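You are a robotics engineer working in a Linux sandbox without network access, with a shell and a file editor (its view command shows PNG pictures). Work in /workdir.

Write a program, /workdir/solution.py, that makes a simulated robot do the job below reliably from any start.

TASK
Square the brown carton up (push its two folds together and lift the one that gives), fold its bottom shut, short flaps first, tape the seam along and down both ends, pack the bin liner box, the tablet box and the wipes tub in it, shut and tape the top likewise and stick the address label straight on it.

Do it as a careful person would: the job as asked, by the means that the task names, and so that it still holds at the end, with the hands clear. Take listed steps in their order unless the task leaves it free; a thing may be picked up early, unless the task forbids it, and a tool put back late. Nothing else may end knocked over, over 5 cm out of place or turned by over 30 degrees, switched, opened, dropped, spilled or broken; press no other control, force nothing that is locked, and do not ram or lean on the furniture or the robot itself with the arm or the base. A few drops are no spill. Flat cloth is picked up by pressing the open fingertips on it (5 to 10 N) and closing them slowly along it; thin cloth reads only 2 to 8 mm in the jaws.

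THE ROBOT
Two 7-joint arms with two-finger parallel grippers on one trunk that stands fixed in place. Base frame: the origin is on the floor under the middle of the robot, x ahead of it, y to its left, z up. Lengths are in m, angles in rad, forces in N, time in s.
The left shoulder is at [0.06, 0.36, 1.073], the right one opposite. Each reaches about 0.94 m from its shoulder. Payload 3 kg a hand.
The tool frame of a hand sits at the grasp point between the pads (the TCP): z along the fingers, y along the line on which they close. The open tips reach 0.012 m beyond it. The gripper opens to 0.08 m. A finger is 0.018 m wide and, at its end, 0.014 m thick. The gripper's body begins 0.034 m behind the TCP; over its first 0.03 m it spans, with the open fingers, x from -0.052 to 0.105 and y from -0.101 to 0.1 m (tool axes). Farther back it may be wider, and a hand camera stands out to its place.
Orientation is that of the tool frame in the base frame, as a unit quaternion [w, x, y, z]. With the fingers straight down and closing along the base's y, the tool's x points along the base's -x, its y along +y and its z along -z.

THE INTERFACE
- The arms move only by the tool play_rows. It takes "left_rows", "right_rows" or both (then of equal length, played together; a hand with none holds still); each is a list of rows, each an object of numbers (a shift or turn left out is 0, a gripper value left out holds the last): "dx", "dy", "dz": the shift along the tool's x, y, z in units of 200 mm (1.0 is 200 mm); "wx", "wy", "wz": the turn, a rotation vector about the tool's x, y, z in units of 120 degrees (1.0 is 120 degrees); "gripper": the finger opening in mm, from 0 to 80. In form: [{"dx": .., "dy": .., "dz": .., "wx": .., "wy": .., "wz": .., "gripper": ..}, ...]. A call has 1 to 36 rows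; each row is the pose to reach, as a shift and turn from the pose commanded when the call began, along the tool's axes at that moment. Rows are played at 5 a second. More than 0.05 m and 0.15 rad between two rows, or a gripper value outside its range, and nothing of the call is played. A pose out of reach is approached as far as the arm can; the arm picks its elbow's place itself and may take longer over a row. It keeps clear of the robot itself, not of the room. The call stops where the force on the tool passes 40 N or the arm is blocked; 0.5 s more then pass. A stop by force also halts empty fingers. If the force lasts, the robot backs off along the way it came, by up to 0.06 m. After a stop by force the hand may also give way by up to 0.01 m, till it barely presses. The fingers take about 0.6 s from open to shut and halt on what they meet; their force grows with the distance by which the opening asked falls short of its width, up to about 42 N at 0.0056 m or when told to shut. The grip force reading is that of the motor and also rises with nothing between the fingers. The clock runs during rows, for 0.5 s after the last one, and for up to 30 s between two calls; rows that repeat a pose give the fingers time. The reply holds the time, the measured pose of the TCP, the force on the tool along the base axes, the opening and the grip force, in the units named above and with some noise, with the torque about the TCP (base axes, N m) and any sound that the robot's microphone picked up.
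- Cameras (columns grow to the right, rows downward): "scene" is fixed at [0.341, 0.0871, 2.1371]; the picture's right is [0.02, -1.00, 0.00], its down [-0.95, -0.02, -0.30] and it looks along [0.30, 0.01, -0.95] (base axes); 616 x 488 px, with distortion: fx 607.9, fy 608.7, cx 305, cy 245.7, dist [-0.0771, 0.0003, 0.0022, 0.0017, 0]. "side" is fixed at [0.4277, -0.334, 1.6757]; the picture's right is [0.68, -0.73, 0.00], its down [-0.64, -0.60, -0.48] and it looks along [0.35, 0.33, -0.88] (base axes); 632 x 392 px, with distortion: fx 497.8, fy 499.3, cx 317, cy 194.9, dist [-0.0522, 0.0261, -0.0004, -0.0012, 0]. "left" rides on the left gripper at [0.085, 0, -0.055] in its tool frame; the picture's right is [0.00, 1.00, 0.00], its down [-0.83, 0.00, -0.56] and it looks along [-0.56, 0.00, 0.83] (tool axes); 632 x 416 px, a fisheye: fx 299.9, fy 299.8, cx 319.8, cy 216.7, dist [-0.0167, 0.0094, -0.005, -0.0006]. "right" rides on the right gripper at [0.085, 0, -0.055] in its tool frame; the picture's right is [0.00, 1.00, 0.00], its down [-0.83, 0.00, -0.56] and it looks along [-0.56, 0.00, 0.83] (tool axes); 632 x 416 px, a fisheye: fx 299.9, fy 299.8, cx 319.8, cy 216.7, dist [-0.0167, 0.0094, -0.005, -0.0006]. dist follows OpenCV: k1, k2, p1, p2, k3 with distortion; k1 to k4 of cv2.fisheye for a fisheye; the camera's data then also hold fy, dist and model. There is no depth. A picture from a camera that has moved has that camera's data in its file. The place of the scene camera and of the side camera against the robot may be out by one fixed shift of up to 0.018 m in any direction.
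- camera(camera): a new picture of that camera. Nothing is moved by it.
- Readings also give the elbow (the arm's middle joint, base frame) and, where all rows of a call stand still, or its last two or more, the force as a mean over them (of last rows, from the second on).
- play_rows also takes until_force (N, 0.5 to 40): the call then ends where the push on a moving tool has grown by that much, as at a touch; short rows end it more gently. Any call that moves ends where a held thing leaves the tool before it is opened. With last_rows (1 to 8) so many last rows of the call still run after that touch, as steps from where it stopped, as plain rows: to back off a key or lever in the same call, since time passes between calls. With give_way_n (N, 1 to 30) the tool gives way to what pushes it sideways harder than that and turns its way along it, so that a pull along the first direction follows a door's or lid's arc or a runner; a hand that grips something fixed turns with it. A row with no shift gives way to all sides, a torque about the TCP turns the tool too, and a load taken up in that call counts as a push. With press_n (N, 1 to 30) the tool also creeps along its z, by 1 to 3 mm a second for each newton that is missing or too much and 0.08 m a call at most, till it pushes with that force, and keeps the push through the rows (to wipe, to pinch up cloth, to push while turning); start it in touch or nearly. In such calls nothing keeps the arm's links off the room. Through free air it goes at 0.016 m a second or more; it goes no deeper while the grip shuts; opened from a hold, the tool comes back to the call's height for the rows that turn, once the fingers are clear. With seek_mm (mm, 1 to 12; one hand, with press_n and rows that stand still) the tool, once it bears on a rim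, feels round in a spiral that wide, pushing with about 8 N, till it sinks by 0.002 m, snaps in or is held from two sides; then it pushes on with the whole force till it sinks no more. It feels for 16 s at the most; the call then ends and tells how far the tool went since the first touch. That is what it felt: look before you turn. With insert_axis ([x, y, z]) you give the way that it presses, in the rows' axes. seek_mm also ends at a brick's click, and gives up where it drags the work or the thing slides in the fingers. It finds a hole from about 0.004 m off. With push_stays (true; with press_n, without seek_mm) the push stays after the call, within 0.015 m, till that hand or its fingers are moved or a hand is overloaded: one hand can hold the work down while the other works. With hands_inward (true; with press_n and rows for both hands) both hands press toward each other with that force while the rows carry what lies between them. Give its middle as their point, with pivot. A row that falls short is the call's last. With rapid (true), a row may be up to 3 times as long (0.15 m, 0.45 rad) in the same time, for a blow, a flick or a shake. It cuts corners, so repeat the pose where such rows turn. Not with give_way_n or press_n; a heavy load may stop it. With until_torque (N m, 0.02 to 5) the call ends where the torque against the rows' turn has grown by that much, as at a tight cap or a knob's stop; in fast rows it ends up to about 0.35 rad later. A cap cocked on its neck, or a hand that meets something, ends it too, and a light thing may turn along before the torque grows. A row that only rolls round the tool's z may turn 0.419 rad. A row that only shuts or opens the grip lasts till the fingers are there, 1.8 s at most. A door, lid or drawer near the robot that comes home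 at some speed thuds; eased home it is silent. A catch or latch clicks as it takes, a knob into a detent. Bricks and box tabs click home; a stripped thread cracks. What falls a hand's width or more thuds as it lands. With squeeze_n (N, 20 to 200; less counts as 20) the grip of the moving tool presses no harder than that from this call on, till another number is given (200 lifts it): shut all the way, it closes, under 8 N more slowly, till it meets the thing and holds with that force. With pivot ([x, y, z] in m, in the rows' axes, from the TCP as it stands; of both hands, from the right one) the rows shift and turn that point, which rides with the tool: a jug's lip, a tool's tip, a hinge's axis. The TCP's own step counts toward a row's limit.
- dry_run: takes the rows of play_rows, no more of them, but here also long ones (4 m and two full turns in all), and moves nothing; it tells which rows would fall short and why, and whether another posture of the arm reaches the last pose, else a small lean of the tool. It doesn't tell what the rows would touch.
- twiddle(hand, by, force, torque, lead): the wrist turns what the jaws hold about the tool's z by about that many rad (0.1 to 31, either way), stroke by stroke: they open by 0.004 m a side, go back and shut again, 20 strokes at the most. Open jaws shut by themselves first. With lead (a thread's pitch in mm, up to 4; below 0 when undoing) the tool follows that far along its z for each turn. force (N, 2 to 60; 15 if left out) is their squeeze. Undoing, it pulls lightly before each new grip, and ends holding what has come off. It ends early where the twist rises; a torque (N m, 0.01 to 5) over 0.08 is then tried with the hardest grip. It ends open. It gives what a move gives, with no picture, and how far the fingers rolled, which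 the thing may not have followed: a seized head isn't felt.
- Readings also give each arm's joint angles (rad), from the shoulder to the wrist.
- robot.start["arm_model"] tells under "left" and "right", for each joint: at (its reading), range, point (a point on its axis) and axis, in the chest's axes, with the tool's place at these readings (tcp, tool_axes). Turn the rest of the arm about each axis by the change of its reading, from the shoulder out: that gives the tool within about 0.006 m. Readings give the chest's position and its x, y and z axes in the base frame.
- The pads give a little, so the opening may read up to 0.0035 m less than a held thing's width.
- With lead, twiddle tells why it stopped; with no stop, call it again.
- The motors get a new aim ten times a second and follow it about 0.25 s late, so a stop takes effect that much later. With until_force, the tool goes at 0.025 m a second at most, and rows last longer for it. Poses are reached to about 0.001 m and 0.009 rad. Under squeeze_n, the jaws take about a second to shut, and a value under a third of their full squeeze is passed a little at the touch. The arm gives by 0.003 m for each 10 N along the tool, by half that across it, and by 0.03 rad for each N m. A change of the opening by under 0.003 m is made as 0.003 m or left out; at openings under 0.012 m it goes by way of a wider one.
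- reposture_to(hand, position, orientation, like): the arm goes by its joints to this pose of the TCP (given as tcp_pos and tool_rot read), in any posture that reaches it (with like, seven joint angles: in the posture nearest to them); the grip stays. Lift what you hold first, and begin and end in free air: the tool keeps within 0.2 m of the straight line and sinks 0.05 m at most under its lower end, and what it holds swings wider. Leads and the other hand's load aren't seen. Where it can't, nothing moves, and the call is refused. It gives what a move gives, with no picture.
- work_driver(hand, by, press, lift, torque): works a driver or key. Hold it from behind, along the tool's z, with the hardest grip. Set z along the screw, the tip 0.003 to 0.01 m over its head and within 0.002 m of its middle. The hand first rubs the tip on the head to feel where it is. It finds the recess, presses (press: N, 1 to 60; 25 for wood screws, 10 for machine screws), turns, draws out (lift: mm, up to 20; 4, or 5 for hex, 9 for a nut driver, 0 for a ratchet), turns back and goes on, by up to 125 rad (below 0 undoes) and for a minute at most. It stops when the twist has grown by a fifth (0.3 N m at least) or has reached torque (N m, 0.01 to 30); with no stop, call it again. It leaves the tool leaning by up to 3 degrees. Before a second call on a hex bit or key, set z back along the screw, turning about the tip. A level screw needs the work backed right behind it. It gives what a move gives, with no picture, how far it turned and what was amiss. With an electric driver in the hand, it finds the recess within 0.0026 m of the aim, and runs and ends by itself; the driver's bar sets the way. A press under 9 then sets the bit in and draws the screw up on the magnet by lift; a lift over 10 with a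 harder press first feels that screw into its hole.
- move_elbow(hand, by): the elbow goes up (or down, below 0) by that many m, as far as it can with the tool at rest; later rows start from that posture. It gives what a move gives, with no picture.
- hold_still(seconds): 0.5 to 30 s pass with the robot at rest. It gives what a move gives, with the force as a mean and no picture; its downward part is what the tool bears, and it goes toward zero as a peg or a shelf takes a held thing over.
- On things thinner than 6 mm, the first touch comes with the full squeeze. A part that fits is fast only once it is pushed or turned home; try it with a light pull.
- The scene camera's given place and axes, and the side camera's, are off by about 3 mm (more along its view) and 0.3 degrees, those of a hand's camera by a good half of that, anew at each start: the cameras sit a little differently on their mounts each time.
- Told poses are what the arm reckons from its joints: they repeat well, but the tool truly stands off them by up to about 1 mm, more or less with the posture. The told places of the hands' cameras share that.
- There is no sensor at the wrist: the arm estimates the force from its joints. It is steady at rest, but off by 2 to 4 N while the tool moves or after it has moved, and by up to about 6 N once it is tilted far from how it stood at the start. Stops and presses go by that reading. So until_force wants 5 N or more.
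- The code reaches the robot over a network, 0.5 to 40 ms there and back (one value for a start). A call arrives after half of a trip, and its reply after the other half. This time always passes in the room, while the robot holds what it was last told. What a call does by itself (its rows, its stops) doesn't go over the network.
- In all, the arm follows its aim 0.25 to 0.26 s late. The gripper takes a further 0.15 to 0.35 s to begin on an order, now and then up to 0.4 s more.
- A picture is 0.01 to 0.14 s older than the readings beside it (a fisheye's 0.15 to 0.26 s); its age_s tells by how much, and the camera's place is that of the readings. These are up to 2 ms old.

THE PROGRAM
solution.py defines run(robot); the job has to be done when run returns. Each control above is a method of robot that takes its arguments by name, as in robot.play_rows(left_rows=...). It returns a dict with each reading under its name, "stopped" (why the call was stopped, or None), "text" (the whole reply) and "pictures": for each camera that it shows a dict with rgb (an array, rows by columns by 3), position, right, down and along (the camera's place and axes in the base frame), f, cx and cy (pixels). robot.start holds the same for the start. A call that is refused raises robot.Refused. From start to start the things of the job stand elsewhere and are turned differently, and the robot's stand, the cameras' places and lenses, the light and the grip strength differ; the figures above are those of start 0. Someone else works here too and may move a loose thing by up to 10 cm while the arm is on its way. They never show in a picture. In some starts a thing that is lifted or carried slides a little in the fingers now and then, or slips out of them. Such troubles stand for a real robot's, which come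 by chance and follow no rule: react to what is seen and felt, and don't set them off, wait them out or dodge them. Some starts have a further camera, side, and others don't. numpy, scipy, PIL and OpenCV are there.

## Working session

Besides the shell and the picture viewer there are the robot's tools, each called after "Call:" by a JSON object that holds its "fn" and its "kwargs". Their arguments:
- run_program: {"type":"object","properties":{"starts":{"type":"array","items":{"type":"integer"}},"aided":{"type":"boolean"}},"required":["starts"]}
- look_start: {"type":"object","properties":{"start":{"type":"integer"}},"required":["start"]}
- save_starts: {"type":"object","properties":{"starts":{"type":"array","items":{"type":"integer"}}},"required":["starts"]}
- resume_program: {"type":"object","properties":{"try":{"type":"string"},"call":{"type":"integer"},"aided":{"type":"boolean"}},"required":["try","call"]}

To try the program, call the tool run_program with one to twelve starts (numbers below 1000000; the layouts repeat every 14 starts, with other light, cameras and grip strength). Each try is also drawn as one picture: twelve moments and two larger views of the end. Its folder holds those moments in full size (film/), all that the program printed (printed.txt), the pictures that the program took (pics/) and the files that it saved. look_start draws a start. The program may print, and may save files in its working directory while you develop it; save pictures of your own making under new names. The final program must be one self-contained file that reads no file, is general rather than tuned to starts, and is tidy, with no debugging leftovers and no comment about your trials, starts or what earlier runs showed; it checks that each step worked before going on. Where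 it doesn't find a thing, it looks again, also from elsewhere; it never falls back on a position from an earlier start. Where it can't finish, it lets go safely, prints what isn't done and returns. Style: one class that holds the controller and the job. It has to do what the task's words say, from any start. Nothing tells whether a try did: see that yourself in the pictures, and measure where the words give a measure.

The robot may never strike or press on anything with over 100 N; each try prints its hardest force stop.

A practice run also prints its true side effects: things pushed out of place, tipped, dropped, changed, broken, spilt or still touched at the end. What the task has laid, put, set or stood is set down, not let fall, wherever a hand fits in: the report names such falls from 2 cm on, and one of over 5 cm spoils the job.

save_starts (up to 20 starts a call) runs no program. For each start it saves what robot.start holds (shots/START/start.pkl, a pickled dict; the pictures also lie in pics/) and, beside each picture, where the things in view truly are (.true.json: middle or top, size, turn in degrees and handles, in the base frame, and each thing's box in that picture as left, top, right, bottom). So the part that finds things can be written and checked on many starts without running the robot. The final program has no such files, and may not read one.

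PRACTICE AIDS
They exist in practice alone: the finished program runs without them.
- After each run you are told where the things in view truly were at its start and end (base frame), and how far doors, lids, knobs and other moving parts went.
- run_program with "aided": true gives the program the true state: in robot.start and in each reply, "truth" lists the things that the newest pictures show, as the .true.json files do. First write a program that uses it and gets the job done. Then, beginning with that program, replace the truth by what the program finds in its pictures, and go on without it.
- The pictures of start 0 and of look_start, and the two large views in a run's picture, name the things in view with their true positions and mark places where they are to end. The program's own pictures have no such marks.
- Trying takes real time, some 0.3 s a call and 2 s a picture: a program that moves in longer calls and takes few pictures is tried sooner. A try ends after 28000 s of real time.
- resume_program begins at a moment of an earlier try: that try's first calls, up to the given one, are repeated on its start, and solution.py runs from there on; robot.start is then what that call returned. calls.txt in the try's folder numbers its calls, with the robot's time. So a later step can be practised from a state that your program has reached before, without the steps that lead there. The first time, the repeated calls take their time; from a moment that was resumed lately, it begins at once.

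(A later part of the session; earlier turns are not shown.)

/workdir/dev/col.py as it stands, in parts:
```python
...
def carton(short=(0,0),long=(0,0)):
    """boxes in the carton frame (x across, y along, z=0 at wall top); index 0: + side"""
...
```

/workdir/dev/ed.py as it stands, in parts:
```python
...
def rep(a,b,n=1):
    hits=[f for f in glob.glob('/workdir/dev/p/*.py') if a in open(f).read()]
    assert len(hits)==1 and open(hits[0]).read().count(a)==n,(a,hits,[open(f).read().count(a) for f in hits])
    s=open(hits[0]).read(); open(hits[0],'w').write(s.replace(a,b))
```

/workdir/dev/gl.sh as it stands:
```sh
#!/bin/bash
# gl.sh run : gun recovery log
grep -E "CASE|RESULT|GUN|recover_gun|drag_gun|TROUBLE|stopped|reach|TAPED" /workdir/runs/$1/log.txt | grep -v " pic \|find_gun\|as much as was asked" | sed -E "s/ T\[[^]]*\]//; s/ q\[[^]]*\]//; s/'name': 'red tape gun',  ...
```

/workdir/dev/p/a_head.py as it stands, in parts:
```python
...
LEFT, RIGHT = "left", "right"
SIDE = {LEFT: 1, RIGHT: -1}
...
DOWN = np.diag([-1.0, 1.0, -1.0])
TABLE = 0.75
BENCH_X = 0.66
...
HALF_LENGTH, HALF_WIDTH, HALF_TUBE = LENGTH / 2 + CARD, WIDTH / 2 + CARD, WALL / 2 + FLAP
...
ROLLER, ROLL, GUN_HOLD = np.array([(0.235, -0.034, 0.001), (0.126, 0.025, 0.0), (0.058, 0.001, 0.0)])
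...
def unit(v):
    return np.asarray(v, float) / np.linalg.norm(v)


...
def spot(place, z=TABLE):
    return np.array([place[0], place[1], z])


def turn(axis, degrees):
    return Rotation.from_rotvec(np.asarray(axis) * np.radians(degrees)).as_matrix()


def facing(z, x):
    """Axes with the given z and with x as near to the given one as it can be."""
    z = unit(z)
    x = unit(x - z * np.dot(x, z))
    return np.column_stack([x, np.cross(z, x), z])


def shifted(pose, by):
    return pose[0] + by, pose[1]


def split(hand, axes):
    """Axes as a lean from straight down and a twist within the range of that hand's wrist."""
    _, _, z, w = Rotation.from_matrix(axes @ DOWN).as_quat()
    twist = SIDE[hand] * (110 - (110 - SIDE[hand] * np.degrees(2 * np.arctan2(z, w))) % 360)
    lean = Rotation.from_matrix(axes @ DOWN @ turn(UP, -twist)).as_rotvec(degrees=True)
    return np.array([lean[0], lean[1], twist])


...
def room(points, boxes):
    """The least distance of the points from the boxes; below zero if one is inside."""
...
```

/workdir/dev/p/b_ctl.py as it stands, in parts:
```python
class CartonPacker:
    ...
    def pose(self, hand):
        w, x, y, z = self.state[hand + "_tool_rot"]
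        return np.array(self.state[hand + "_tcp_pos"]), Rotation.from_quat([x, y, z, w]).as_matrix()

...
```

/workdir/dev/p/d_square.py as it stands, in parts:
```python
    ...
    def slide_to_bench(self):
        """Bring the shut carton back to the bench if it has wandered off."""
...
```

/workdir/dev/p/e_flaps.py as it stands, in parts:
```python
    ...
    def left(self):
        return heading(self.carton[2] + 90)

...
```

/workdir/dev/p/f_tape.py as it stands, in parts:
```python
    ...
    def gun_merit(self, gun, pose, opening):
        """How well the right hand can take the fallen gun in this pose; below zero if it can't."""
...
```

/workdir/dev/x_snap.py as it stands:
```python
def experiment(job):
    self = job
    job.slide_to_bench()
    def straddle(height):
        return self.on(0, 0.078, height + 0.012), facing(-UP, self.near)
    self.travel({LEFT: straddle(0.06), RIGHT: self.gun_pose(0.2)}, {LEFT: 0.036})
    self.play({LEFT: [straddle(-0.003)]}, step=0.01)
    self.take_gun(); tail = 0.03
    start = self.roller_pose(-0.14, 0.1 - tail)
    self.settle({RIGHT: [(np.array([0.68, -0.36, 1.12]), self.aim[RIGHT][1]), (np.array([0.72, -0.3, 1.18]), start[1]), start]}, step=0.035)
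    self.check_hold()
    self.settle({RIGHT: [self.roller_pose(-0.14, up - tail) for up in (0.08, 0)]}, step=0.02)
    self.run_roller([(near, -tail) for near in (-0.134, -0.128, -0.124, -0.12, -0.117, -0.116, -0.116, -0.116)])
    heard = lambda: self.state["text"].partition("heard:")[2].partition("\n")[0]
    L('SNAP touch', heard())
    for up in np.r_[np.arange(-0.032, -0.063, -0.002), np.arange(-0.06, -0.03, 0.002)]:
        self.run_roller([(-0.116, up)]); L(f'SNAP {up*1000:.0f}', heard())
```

```bash
cd /workdir/dev; cat ed.py; cat x_rec.py; cat > /tmp/e1.py <<'EOF'
from ed import rep
rep('''def stretch(hand, pose):
    """How far the wrist is from the shoulder: the arm is straight at 0.72. Gives 1 if the wrist can't turn so far."""
    wrist = pose[0] - 0.21 * pose[1][:, 2] - (0.06, 0.36 * SIDE[hand], 1.073)
    roll = SIDE[hand] * (split(hand, pose[1])[2] - np.degrees(np.arctan2(wrist[1], wrist[0])))
    local = wrist @ pose[1]
    return np.hypot(np.hypot(*local[:2]) - 0.088, local[2]) if -210 < roll < 110 else 1.0
''', '''def wrist(hand, pose):
    """Where the forearm ends; that is beside the axis of the hand, on the side of the shoulder."""
    flange = pose[0] - 0.21 * pose[1][:, 2]
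    return flange + 0.088 * facing(pose[1][:, 2], SHOULDER[hand] - flange)[:, 0]


def stretch(hand, pose):
    """How far the wrist is from the shoulder: the arm is straight at 0.72. Gives 1 if the wrist can't turn so far."""
    x, y, _ = pose[0] - 0.21 * pose[1][:, 2] - SHOULDER[hand]
    roll = SIDE[hand] * (split(hand, pose[1])[2] - np.degrees(np.arctan2(y, x)))
    return np.linalg.norm(wrist(hand, pose) - SHOULDER[hand]) if -210 < roll < 110 else 1.0
''')
rep('''X, Y, UP = np.eye(3)
''', '''SHOULDER = {hand: np.array([0.06, 0.36 * side, 1.073]) for hand, side in SIDE.items()}
X, Y, UP = np.eye(3)
''')
rep('''        space = min(room(points, [(spot(self.carton), self.carton[2], HALF_LENGTH, HALF_WIDTH, self.top + 0.05 - TABLE)]),
                    room(local, [(X * 0.005, 0, 0.065, 0.011, 0.013), (ROLL, 0, 0.045, 0.045, 0.027)]), points[:, 2].min() - TABLE, 0.01)
''', '''        carton = [(spot(self.carton), self.carton[2], HALF_LENGTH, HALF_WIDTH, self.top + 0.05 - TABLE)]
        space = min(room(points, carton), room(np.linspace(wrist(RIGHT, pose), SHOULDER[RIGHT], 25), carton) - 0.05,
                    room(local, [(X * 0.005, 0, 0.065, 0.011, 0.013), (ROLL, 0, 0.045, 0.045, 0.027)]), points[:, 2].min() - TABLE, 0.01)
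''')
rep('''        if self.gun_merit(gun, pose, 0) < 0:
            raise RuntimeError("the tape gun lies out of reach")
''', '''        if self.gun_merit(gun, pose, 0) < 0:
            if self.carton[1] > self.bench + 0.07:
                raise RuntimeError("the tape gun lies out of reach")
            self.slide_carton(self.bench + 0.115)
            return
''')
rep('''    def slide_to_bench(self):
        """Bring the shut carton back to the bench if it has wandered off."""
        goal = (BENCH_X, self.bench)
''', '''    def slide_carton(self, y):
        """Slide the shut carton till it stands straight on the line of the bench, so far to the left."""
        goal = (BENCH_X, y)
''')
rep('''            self.slide_to_bench()
            if (self.strip_whole''', '''            self.slide_carton(self.bench)
            if (self.strip_whole''')
rep('''    for tilt, flip in itertools.product(range(-30, 31, 10), (0, 180)):
        yield (X * 0.05, turn(X, tilt + flip) @ turn(UP, 180) @ DOWN), 0.045, 12 + (tilt / 6) ** 2, (np.array([0.7, -0.39, 0.779]), turn(UP, 130) @ DOWN)
''', '''    for tilt, flip in itertools.product(range(-30, 31, 10), (0, 180)):
        axes = turn(X, tilt + flip) @ turn(UP, 180) @ DOWN
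        yield (X * 0.05, axes), 0.045, 12 + (tilt / 6) ** 2, (np.array([0.7, -0.39, 0.779]), turn(UP, 130) @ DOWN)
''')
EOF
python3 /tmp/e1.py; grep -n "slide_to_bench" p/*.py hook.py x_*.py; cat t_cov.py | head -40
```

```text
import glob
def rep(a,b,n=1):
    hits=[f for f in glob.glob('/workdir/dev/p/*.py') if a in open(f).read()]
    assert len(hits)==1 and open(hits[0]).read().count(a)==n,(a,hits,[open(f).read().count(a) for f in hits])
    s=open(hits[0]).read(); open(hits[0],'w').write(s.replace(a,b))
def experiment(job):
    job.gun_astray = True
    for k in range(2):
        t = job.attempt(job.recover_gun); L('RESULT', t)
        if t is None: break
        job.let_go()
p/d_square.py:134:    def slide_to_bench(self):
p/f_tape.py:208:            self.slide_to_bench()
x_snap.py:3:    job.slide_to_bench()
x_wall.py:3:    job.slide_to_bench()
from vt import *
j=CartonPacker.__new__(CartonPacker); j.carton=np.array([.66,-.06,0,0,90,90,90,90]); j.top=.9265; j.gun_home=np.array([.72,-.45,20,.307,.125,.058])
rng=np.random.default_rng(0); res={}
for k in range(160):
    flip=rng.integers(2)*180; yaw=rng.uniform(-180,180); c=np.array([rng.uniform(.58,.86),rng.uniform(-.56,-.2),.779])
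    axes=turn(UP,yaw)@turn(X,flip); origin=c-axes@ROLL; gun=(origin,axes)
    pts=origin+np.array([(-.06,0,0),(0,0,0),ROLL,ROLLER])@axes.T
    if room(pts,[(spot(j.carton),0,.115,.08,.2)])<.012: continue
    grips=[((origin+axes@g[0],axes@g[1]),*r) for g,*r in gun_grips(j.gun_home)]
    pose,op,cost,goal=max(grips,key=lambda g:j.gun_merit(gun,*g[:2])/(1+g[2])); m=j.gun_merit(gun,pose,op)
    kind='none' if m<0 else 'mirror' if cost>=12 and op<.05 else 'roll' if op>.05 else 'normal'
    res.setdefault(kind,[]).append((int(yaw),int(flip),round(origin[0],2),round(origin[1],2)))
for k,v in res.items(): print(k,len(v),[tuple(map(float,x)) for x in v] if k!='normal' else '')
print(stretch(RIGHT,(np.array([0.7,-0.39,0.779]),turn(UP,130)@DOWN)))Traceback (most recent call last):
  File "/tmp/e1.py", line 1, in <module>
    from ed import rep
ModuleNotFoundError: No module named 'ed'
```

```bash
cd /workdir/dev; PYTHONPATH=. python3 /tmp/e1.py; sed -i 's/job.slide_to_bench()/job.slide_carton(job.bench)/' x_snap.py x_wall.py; grep -n "slide_to_bench" p/*.py hook.py; time python3 t_cov.py | cut -c1-300; python3 mk.py x_rec.py 8 ../runs/076_start68 8; cat mk.py
```

```text
normal 119 
none 10 [(-179.0, 180.0, 0.95, -0.57), (-138.0, 0.0, 0.86, -0.12), (-174.0, 180.0, 0.95, -0.22), (-147.0, 180.0, 0.98, -0.31), (-148.0, 0.0, 0.78, -0.16), (-171.0, 0.0, 0.75, -0.2), (-123.0, 180.0, 0.87, -0.17), (135.0, 180.0, 0.9, -0.65), (-6.0, 180.0, 0.51, -0.17), (143.0, 0.0, 0.96, -0.4)]
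mirror 12 [(-116.0, 180.0, 0.9, -0.26), (-131.0, 180.0, 0.88, -0.29), (-110.0, 180.0, 0.79, -0.26), (-134.0, 0.0, 0.67, -0.43), (-139.0, 0.0, 0.77, -0.46), (-116.0, 180.0, 0.85, -0.33), (-125.0, 180.0, 0.84, -0.22), (-130.0, 180.0, 0.77, -0.22), (-140.0, 0.0, 0.84, -0.31), (-111.0, 0.0, 0.63, -0.25)
0.5590494771514637
resume at call 123
"""mk.py [last] [run_dir first] | mk.py final"""
import sys,glob,pickle,base64
src=''.join(open(f).read() for f in sorted(glob.glob('/workdir/dev/p/*.py')))
a=sys.argv[1:]
if a[:1]==['final']: open('/workdir/solution.py','w').write(src); sys.exit()
exp=''
if a and a[0].endswith('.py'): exp='\n'+open('/workdir/dev/'+a[0]).read(); a=a[1:]
last=int(a[0]) if a else 99; first=0; state=None; call=0
if len(a)>1:
    first=int(a[2]); call,st=pickle.load(open(f'{a[1]}/stage{first}.pkl','rb')); state=base64.b64encode(pickle.dumps(st)).decode(); print('resume at call',call)
open('/workdir/solution.py','w').write(src+f'\nHOOKLINE={src.count(chr(10))}; FIRST={first}; LAST={last}; CALL0={call}; STATE={state!r}\n'+open('/workdir/dev/hook.py').read()+exp)
real	0m11.240s
user	0m11.343s
sys	0m0.060s
```

Call:
{"fn": "resume_program", "kwargs": {"try": "076_start68", "call": 155, "aided": true}}

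```text
start 68: the program ran to its end; ended at 511 s after 64 calls; force stops 0; side effects: none; picture: runs/077_start68/film.png
truly, at the start (base frame, m): brown carton middle [0.688, 0.049, 0.752], turned -94.0 degrees; bin liner box middle [0.84, 0.412, 0.772], turned -102.0 degrees; brown carton inside top [0.643, 0.052, 0.828], turned -94.0 degrees; tablet box middle [0.767, 0.232, 0.775], turned -97.0 degrees; wipes tub middle [0.628, 0.227, 0.785], turned -112.0 degrees; address label middle [0.917, 0.241, 0.825], turned -97.0 degrees; brown carton right bottom flap middle [0.59, -0.13, 0.754], turned to -0.0 degrees (shut 90.0, open 0.0); brown carton back bottom flap middle [0.589, -0.094, 0.761], turned to 0.0 degrees (shut 90.0, open 0.0); brown carton back wall middle [0.677, -0.1, 0.761], turned to 178.0 degrees (shut 90.0, open 0.0); brown carton right wall middle [0.675, -0.136, 0.754], turned to 2.0 degrees (shut 90.0, open 0.0); brown carton right top flap middle [0.76, -0.141, 0.754], turned to -0.0 degrees (shut 90.0, open 0.0); brown carton back top flap middle [0.766, -0.106, 0.761], turned to 0.0 degrees (shut 90.0, open 0.0); brown carton front bottom flap middle [0.599, 0.055, 0.752], turned to 0.0 degrees (shut 90.0, open 0.0); red tape gun middle [0.789, -0.383, 0.779], turned 6.0 degrees; brown carton left bottom flap middle [0.605, 0.09, 0.758], turned to 0.0 degrees (shut 90.0, open 0.0); brown carton left wall middle [0.69, 0.084, 0.758], turned to 2.0 degrees (shut 90.0, open 0.0)
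truly, at the end (base frame, m): brown carton middle [0.649, -0.025, 0.876], turned -3.0 degrees; bin liner box middle [0.84, 0.412, 0.772], turned -102.0 degrees; brown carton inside top [0.653, 0.051, 0.921], turned -3.0 degrees; tablet box middle [0.767, 0.232, 0.775], turned -97.0 degrees; wipes tub middle [0.633, 0.26, 0.785], turned -112.0 degrees; address label middle [0.917, 0.241, 0.825], turned -97.0 degrees; brown carton back bottom flap middle [0.656, 0.098, 0.951], turned to 51.6 degrees (shut 90.0, open 0.0); brown carton back wall middle [0.658, 0.128, 0.876], turned to 90.3 degrees (shut 90.0, open 0.0); brown carton left bottom flap middle [0.579, 0.056, 0.925], turned to 87.2 degrees (shut 90.0, open 0.0); brown carton left wall middle [0.541, 0.058, 0.876], turned to 89.7 degrees (shut 90.0, open 0.0); brown carton right bottom flap middle [0.727, 0.048, 0.925], turned to 87.2 degrees (shut 90.0, open 0.0); brown carton front bottom flap middle [0.65, 0.005, 0.951], turned to 51.5 degrees (shut 90.0, open 0.0); brown carton back top flap middle [0.658, 0.127, 0.788], turned to 1.2 degrees (shut 90.0, open 0.0); brown carton right wall middle [0.765, 0.045, 0.876], turned to 89.7 degrees (shut 90.0, open 0.0); brown carton left top flap middle [0.541, 0.058, 0.792], turned to -0.0 degrees (shut 90.0, open 0.0); brown carton front top flap middle [0.649, -0.025, 0.788], turned to 0.3 degrees (shut 90.0, open 0.0)
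truly, parts that move: brown carton right bottom flap turns from 90 (shut) to 0 (open) degrees: -0 at the start, -0 to 107.6 on the way, 87.2 at the end; brown carton back bottom flap turns from 90 (shut) to 0 (open) degrees: 0 at the start, -74.5 to 90.3 on the way, 51.6 at the end; brown carton back wall turns from 90 (shut) to 0 (open) degrees: 178 at the start, 45.6 to 178 on the way, 90.3 at the end; brown carton right wall turns from 90 (shut) to 0 (open) degrees: 2 at the start, 2 to 134.4 on the way, 89.7 at the end; brown carton right top flap turns from 90 (shut) to 0 (open) degrees: -0 at the start, -0 to 1.4 on the way, 1.4 at the end; brown carton back top flap turns from 90 (shut) to 0 (open) degrees: 0 at the start, 0 to 9.5 on the way, 1.2 at the end; brown carton front bottom flap turns from 90 (shut) to 0 (open) degrees: 0 at the start, -73.8 to 90.2 on the way, 51.5 at the end; brown carton left bottom flap turns from 90 (shut) to 0 (open) degrees: 0 at the start, 0 to 107.7 on the way, 87.2 at the end
The carton is packed, taped and labelled.
```

```bash
cd /workdir; dev/gl.sh 077_start68 | cut -c1-130; grep -c leant runs/077_start68/log.txt
```

```text
   GUN sc 0.85 None
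   GUN at [983 -91 777] u [-0.54 0.84 -0.04] v [-0.84 -0.53 0.14] w [0.10 0.11 0.99]
   GUN sc 0.83 None
   GUN at [983 -91 778] u [-0.54 0.84 -0.04] v [-0.84 -0.52 0.16] w [0.11 0.12 0.99]
157 travel:582  |r [893 2 858] F[3.3 -0.7 -0.9] w0.0 g19
158 drag_gun:1187  |r [890 1 836] F[2.1 -2.6 -1.1] w0.0 g19
     >> right hand out of reach, approached as far as the arm can: row 6 (row 6: the arm is stretched; short by 0.005 m and 0.0 ra
159 drag_gun:1189  |r [894 -14 829] F[3.7 -1.0 -1.7] w0.0 g19
     >> right hand out of reach, approached as far as the arm can: row 3 (row 3: the arm is stretched; short by 0.002 m and 0.0 ra
160 play_rows drag_gun:1189 REFUSED row 1 steps farther than a row can; nothing moved
RESULT row 1 steps farther than a row can; nothing moved
   GUN sc 0.83 None
   GUN at [979 -86 776] u [-0.54 0.84 -0.03] v [-0.84 -0.53 0.13] w [0.09 0.10 0.99]
178 travel:582  |r [887 7 854] F[2.8 -0.3 -0.4] w0.0 g19
179 drag_gun:1187  |r [886 8 828] F[4.4 -0.5 0.7] w0.0 g18
     >> right hand out of reach, approached as far as the arm can: row 8 (row 8: the arm is stretched; short by 0.005 m and 0.0 ra
180 drag_gun:1189  |r [889 -1 828] F[2.8 2.5 5.3] w0.0 g18
     >> right hand out of reach, approached as far as the arm can: row 2 (row 2: the arm is stretched; short by 0.002 m and 0.0 ra
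181 play_rows drag_gun:1189 REFUSED row 1 steps farther than a row can; nothing moved
RESULT row 1 steps farther than a row can; nothing moved
0
```

```bash
cd /workdir/dev; cat > /tmp/e1.py <<'EOF'
from ed import rep
rep('''        reach, lean = stretch(RIGHT, shifted(pose, -pose[1][:, 2] * 0.03)), np.linalg.norm(split(RIGHT, pose[1])[:2])
''', '''        reach = max(stretch(RIGHT, shifted(pose, -pose[1][:, 2] * back)) for back in (0, 0.03))
        lean = np.linalg.norm(split(RIGHT, pose[1])[:2])
''')
rep('''        rise = 0.053 * np.hypot(*gun[1][2, :2]) + 0.028 * abs(gun[1][2, 2])
        tops = [(gun[0] + gun[1] @ ROLL + UP * rise, 1), *((gun[0] + gun[1][:, 0] * along + UP * 0.014, 0.2) for along in (-0.05, 0, 0.04))]
''', '''        origin, axes = gun
        crown = origin + axes @ ROLL + UP * (0.053 * np.hypot(*axes[2, :2]) + 0.028 * abs(axes[2, 2]))
        rim = crown + unit(spot(SHOULDER[RIGHT] - crown, 0)) * 0.04 * abs(axes[2, 2])
        tops = [(crown, 1), (rim, 0.8), *((origin + axes[:, 0] * along + UP * 0.014, 0.2) for along in (-0.05, 0, 0.04))]
''')
rep('''        way = spot((0.74, -0.44), 0) - spot(gun[0] + gun[1] @ ROLL, 0)
''', '''        way = spot((0.74, -0.44) - crown[:2], 0)
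''')
EOF
PYTHONPATH=. python3 /tmp/e1.py; python3 t_cov.py | cut -c1-30;  python3 mk.py x_rec.py 8 ../runs/076_start68 8
```

```text
normal 116 
none 11 [(-179.0, 180.0, 0.95,
mirror 14 [(-116.0, 180.0, 0.9
0.5590494771514637
resume at call 123
```

Call:
{"fn": "resume_program", "kwargs": {"try": "076_start68", "call": 155}}

```text
start 68: the program ran to its end; ended at 572 s after 77 calls; force stops 1, the hardest at 40 N; side effects: none; picture: runs/078_start68/film.png
truly, at the start (base frame, m): brown carton middle [0.688, 0.049, 0.752], turned -94.0 degrees; bin liner box middle [0.84, 0.412, 0.772], turned -102.0 degrees; brown carton inside top [0.643, 0.052, 0.828], turned -94.0 degrees; tablet box middle [0.767, 0.232, 0.775], turned -97.0 degrees; wipes tub middle [0.628, 0.227, 0.785], turned -112.0 degrees; address label middle [0.917, 0.241, 0.825], turned -97.0 degrees; brown carton right bottom flap middle [0.59, -0.13, 0.754], turned to -0.0 degrees (shut 90.0, open 0.0); brown carton back bottom flap middle [0.589, -0.094, 0.761], turned to 0.0 degrees (shut 90.0, open 0.0); brown carton back wall middle [0.677, -0.1, 0.761], turned to 178.0 degrees (shut 90.0, open 0.0); brown carton right wall middle [0.675, -0.136, 0.754], turned to 2.0 degrees (shut 90.0, open 0.0); brown carton right top flap middle [0.76, -0.141, 0.754], turned to -0.0 degrees (shut 90.0, open 0.0); brown carton back top flap middle [0.766, -0.106, 0.761], turned to 0.0 degrees (shut 90.0, open 0.0); brown carton front bottom flap middle [0.599, 0.055, 0.752], turned to 0.0 degrees (shut 90.0, open 0.0); red tape gun middle [0.789, -0.383, 0.779], turned 6.0 degrees; brown carton left bottom flap middle [0.605, 0.09, 0.758], turned to 0.0 degrees (shut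 90.0, open 0.0); brown carton left wall middle [0.69, 0.084, 0.758], turned to 2.0 degrees (shut 90.0, open 0.0)
truly, at the end (base frame, m): brown carton middle [0.663, -0.019, 0.876], turned 0.0 degrees; bin liner box middle [0.84, 0.412, 0.772], turned -102.0 degrees; brown carton inside top [0.663, 0.058, 0.921], turned 0.0 degrees; tablet box middle [0.767, 0.232, 0.775], turned -97.0 degrees; wipes tub middle [0.633, 0.26, 0.785], turned -112.0 degrees; address label middle [0.917, 0.241, 0.825], turned -97.0 degrees; red tape gun middle [0.785, -0.38, 0.779], turned 8.0 degrees; brown carton back bottom flap middle [0.664, 0.105, 0.951], turned to 51.9 degrees (shut 90.0, open 0.0); brown carton back wall middle [0.665, 0.135, 0.876], turned to 90.4 degrees (shut 90.0, open 0.0); brown carton left bottom flap middle [0.59, 0.058, 0.925], turned to 87.4 degrees (shut 90.0, open 0.0); brown carton right bottom flap middle [0.737, 0.057, 0.925], turned to 87.4 degrees (shut 90.0, open 0.0); brown carton front bottom flap middle [0.663, 0.011, 0.95], turned to 52.3 degrees (shut 90.0, open 0.0); brown carton left wall middle [0.552, 0.059, 0.876], turned to 89.6 degrees (shut 90.0, open 0.0); brown carton right wall middle [0.775, 0.057, 0.876], turned to 89.6 degrees (shut 90.0, open 0.0); brown carton back top flap middle [0.665, 0.134, 0.788], turned to 0.8 degrees (shut 90.0, open 0.0); brown carton left top flap middle [0.552, 0.059, 0.792], turned to -0.0 degrees (shut 90.0, open 0.0)
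truly, parts that move: brown carton right bottom flap turns from 90 (shut) to 0 (open) degrees: -0 at the start, -0 to 88 on the way, 87.4 at the end; brown carton back bottom flap turns from 90 (shut) to 0 (open) degrees: 0 at the start, 0 to 52.6 on the way, 51.9 at the end; brown carton back wall turns from 90 (shut) to 0 (open) degrees: 178 at the start, 90.4 to 178 on the way, 90.4 at the end; brown carton right wall turns from 90 (shut) to 0 (open) degrees: 2 at the start, 2 to 89.6 on the way, 89.6 at the end; brown carton right top flap turns from 90 (shut) to 0 (open) degrees: -0 at the start, -0 to 1.4 on the way, 1.4 at the end; brown carton back top flap turns from 90 (shut) to 0 (open) degrees: 0 at the start, 0 to 2 on the way, 0.8 at the end; brown carton front bottom flap turns from 90 (shut) to 0 (open) degrees: 0 at the start, 0 to 65.4 on the way, 52.3 at the end; brown carton left bottom flap turns from 90 (shut) to 0 (open) degrees: 0 at the start, 0 to 88.3 on the way, 87.4 at the end
The carton is packed, taped and labelled.
```

```bash
cd /workdir; dev/gl.sh 078_start68 | cut -c1-130; grep -c leant runs/078_start68/log.txt; grep -E "roll:|slide" runs/078_start68/log.txt | sed -E "s/ T\[[^]]*\]//; s/ q\[[^]]*\]//g" | cut -c1-160
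```

```text
   GUN sc 0.84 None
   GUN at [984 -90 776] u [-0.56 0.83 -0.02] v [-0.82 -0.55 0.16] w [0.12 0.10 0.99]
   GUN sc 0.84 None
   GUN at [982 -90 777] u [-0.54 0.84 -0.04] v [-0.84 -0.53 0.15] w [0.11 0.12 0.99]
157 travel:582  |r [864 -15 857] F[3.9 0.1 -2.0] w0.0 g19
158 drag_gun:1190  |r [868 -10 838] F[4.8 -0.5 -3.0] w0.0 g19
     >> stopped in row 10 (right hand): the arm was blocked (forearm on something outside)
159 drag_gun:1192  |r [897 -134 821] F[2.1 -1.4 3.7] w0.0 g0
     >> stopped in row 21 (right hand): the force on the tool passed its limit at 40 N (the readings are from after the stop)
RESULT the arm was stopped: stopped in row 21 (right hand): the force on the tool passed its limit at 40 N (the readings are from 
   GUN sc 0.85 None
   GUN at [997 -198 777] u [-0.52 0.85 -0.03] v [-0.84 -0.51 0.17] w [0.13 0.11 0.98]
177 travel:582  |r [874 -114 853] F[2.9 -1.7 -2.5] w0.0 g18
178 drag_gun:1190  |r [874 -114 819] F[1.1 0.2 -0.1] w0.0 g18
179 drag_gun:1192  |r [850 -371 816] F[9.0 3.0 21.7] w0.0 g19
180 drag_gun:1192  |r [708 -451 816] F[9.6 3.7 24.8] w0.0 g19
181 drag_gun:1193  |r [705 -453 849] F[3.5 0.4 -1.2] w0.0 g19
   GUN sc 0.66 None
   GUN at [835 -523 777] u [-0.60 0.80 -0.04] v [-0.79 -0.60 -0.11] w [-0.11 -0.03 0.99]
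191 travel:582  |r [797 -481 835] F[1.2 -0.7 -0.4] w44.9 g0
192 recover_gun:1208  |r [802 -479 775] F[2.1 0.1 -1.0] w44.9 g0
193 jaws:561  |r [802 -479 775] F[3.5 0.5 1.4] w23.3 g24
194 recover_gun:1212  |r [803 -479 805] F[2.9 0.1 -5.1] w22.1 g23
195 travel:582  |r [752 -402 839] F[2.9 1.3 -4.9] w22.1 g24
196 recover_gun:1215  |r [753 -402 774] F[2.7 -0.7 -4.1] w22.1 g24
197 jaws:561  |r [753 -402 774] F[2.1 0.1 -0.5] w44.9 g0
198 recover_gun:1217  |r [753 -402 863] F[2.9 0.5 0.1] w44.9 g0
RESULT None
2
138 t417 travel:582<roll:966  |l [634 89 888] F[-1.6 0.4 0.9] w50.0 g0 |r [589 -142 888] F[2.6 -2.2 -1.4] w49.8 g0 T[0.77 0.17 0.10]
139 t419 roll:970<slide_carton:985  |l [633 65 889] F[0.0 9.3 0.2] w50.2 g0 |r [596 -118 888] F[1.6 -10.7 -2.2] w49.8 g0 T[0.67 0.08 0.24]
140 t423 roll:973<slide_carton:985  |l [661 148 888] F[-1.5 7.8 0.8] w50.2 g1 |r [662 -39 888] F[2.2 -10.6 0.0] w49.6 g0 T[0.55 0.09 0.18]
141 t424 roll:974<slide_carton:985  |l [661 148 888] F[-1.5 8.0 0.6] w50.2 g1 |r [662 -38 888] F[2.3 -10.6 -0.1] w49.6 g0 T[0.56 0.09 0.20]
142 t425 roll:975<slide_carton:985  |l [661 173 889] F[-1.3 -0.9 2.3] w50.0 g0 |r [660 -64 889] F[3.5 -1.6 0.0] w49.8 g0 T[0.64 0.27 0.14]
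```

```bash
cd /workdir/dev; python3 mk.py
```

```text
(no output)
```

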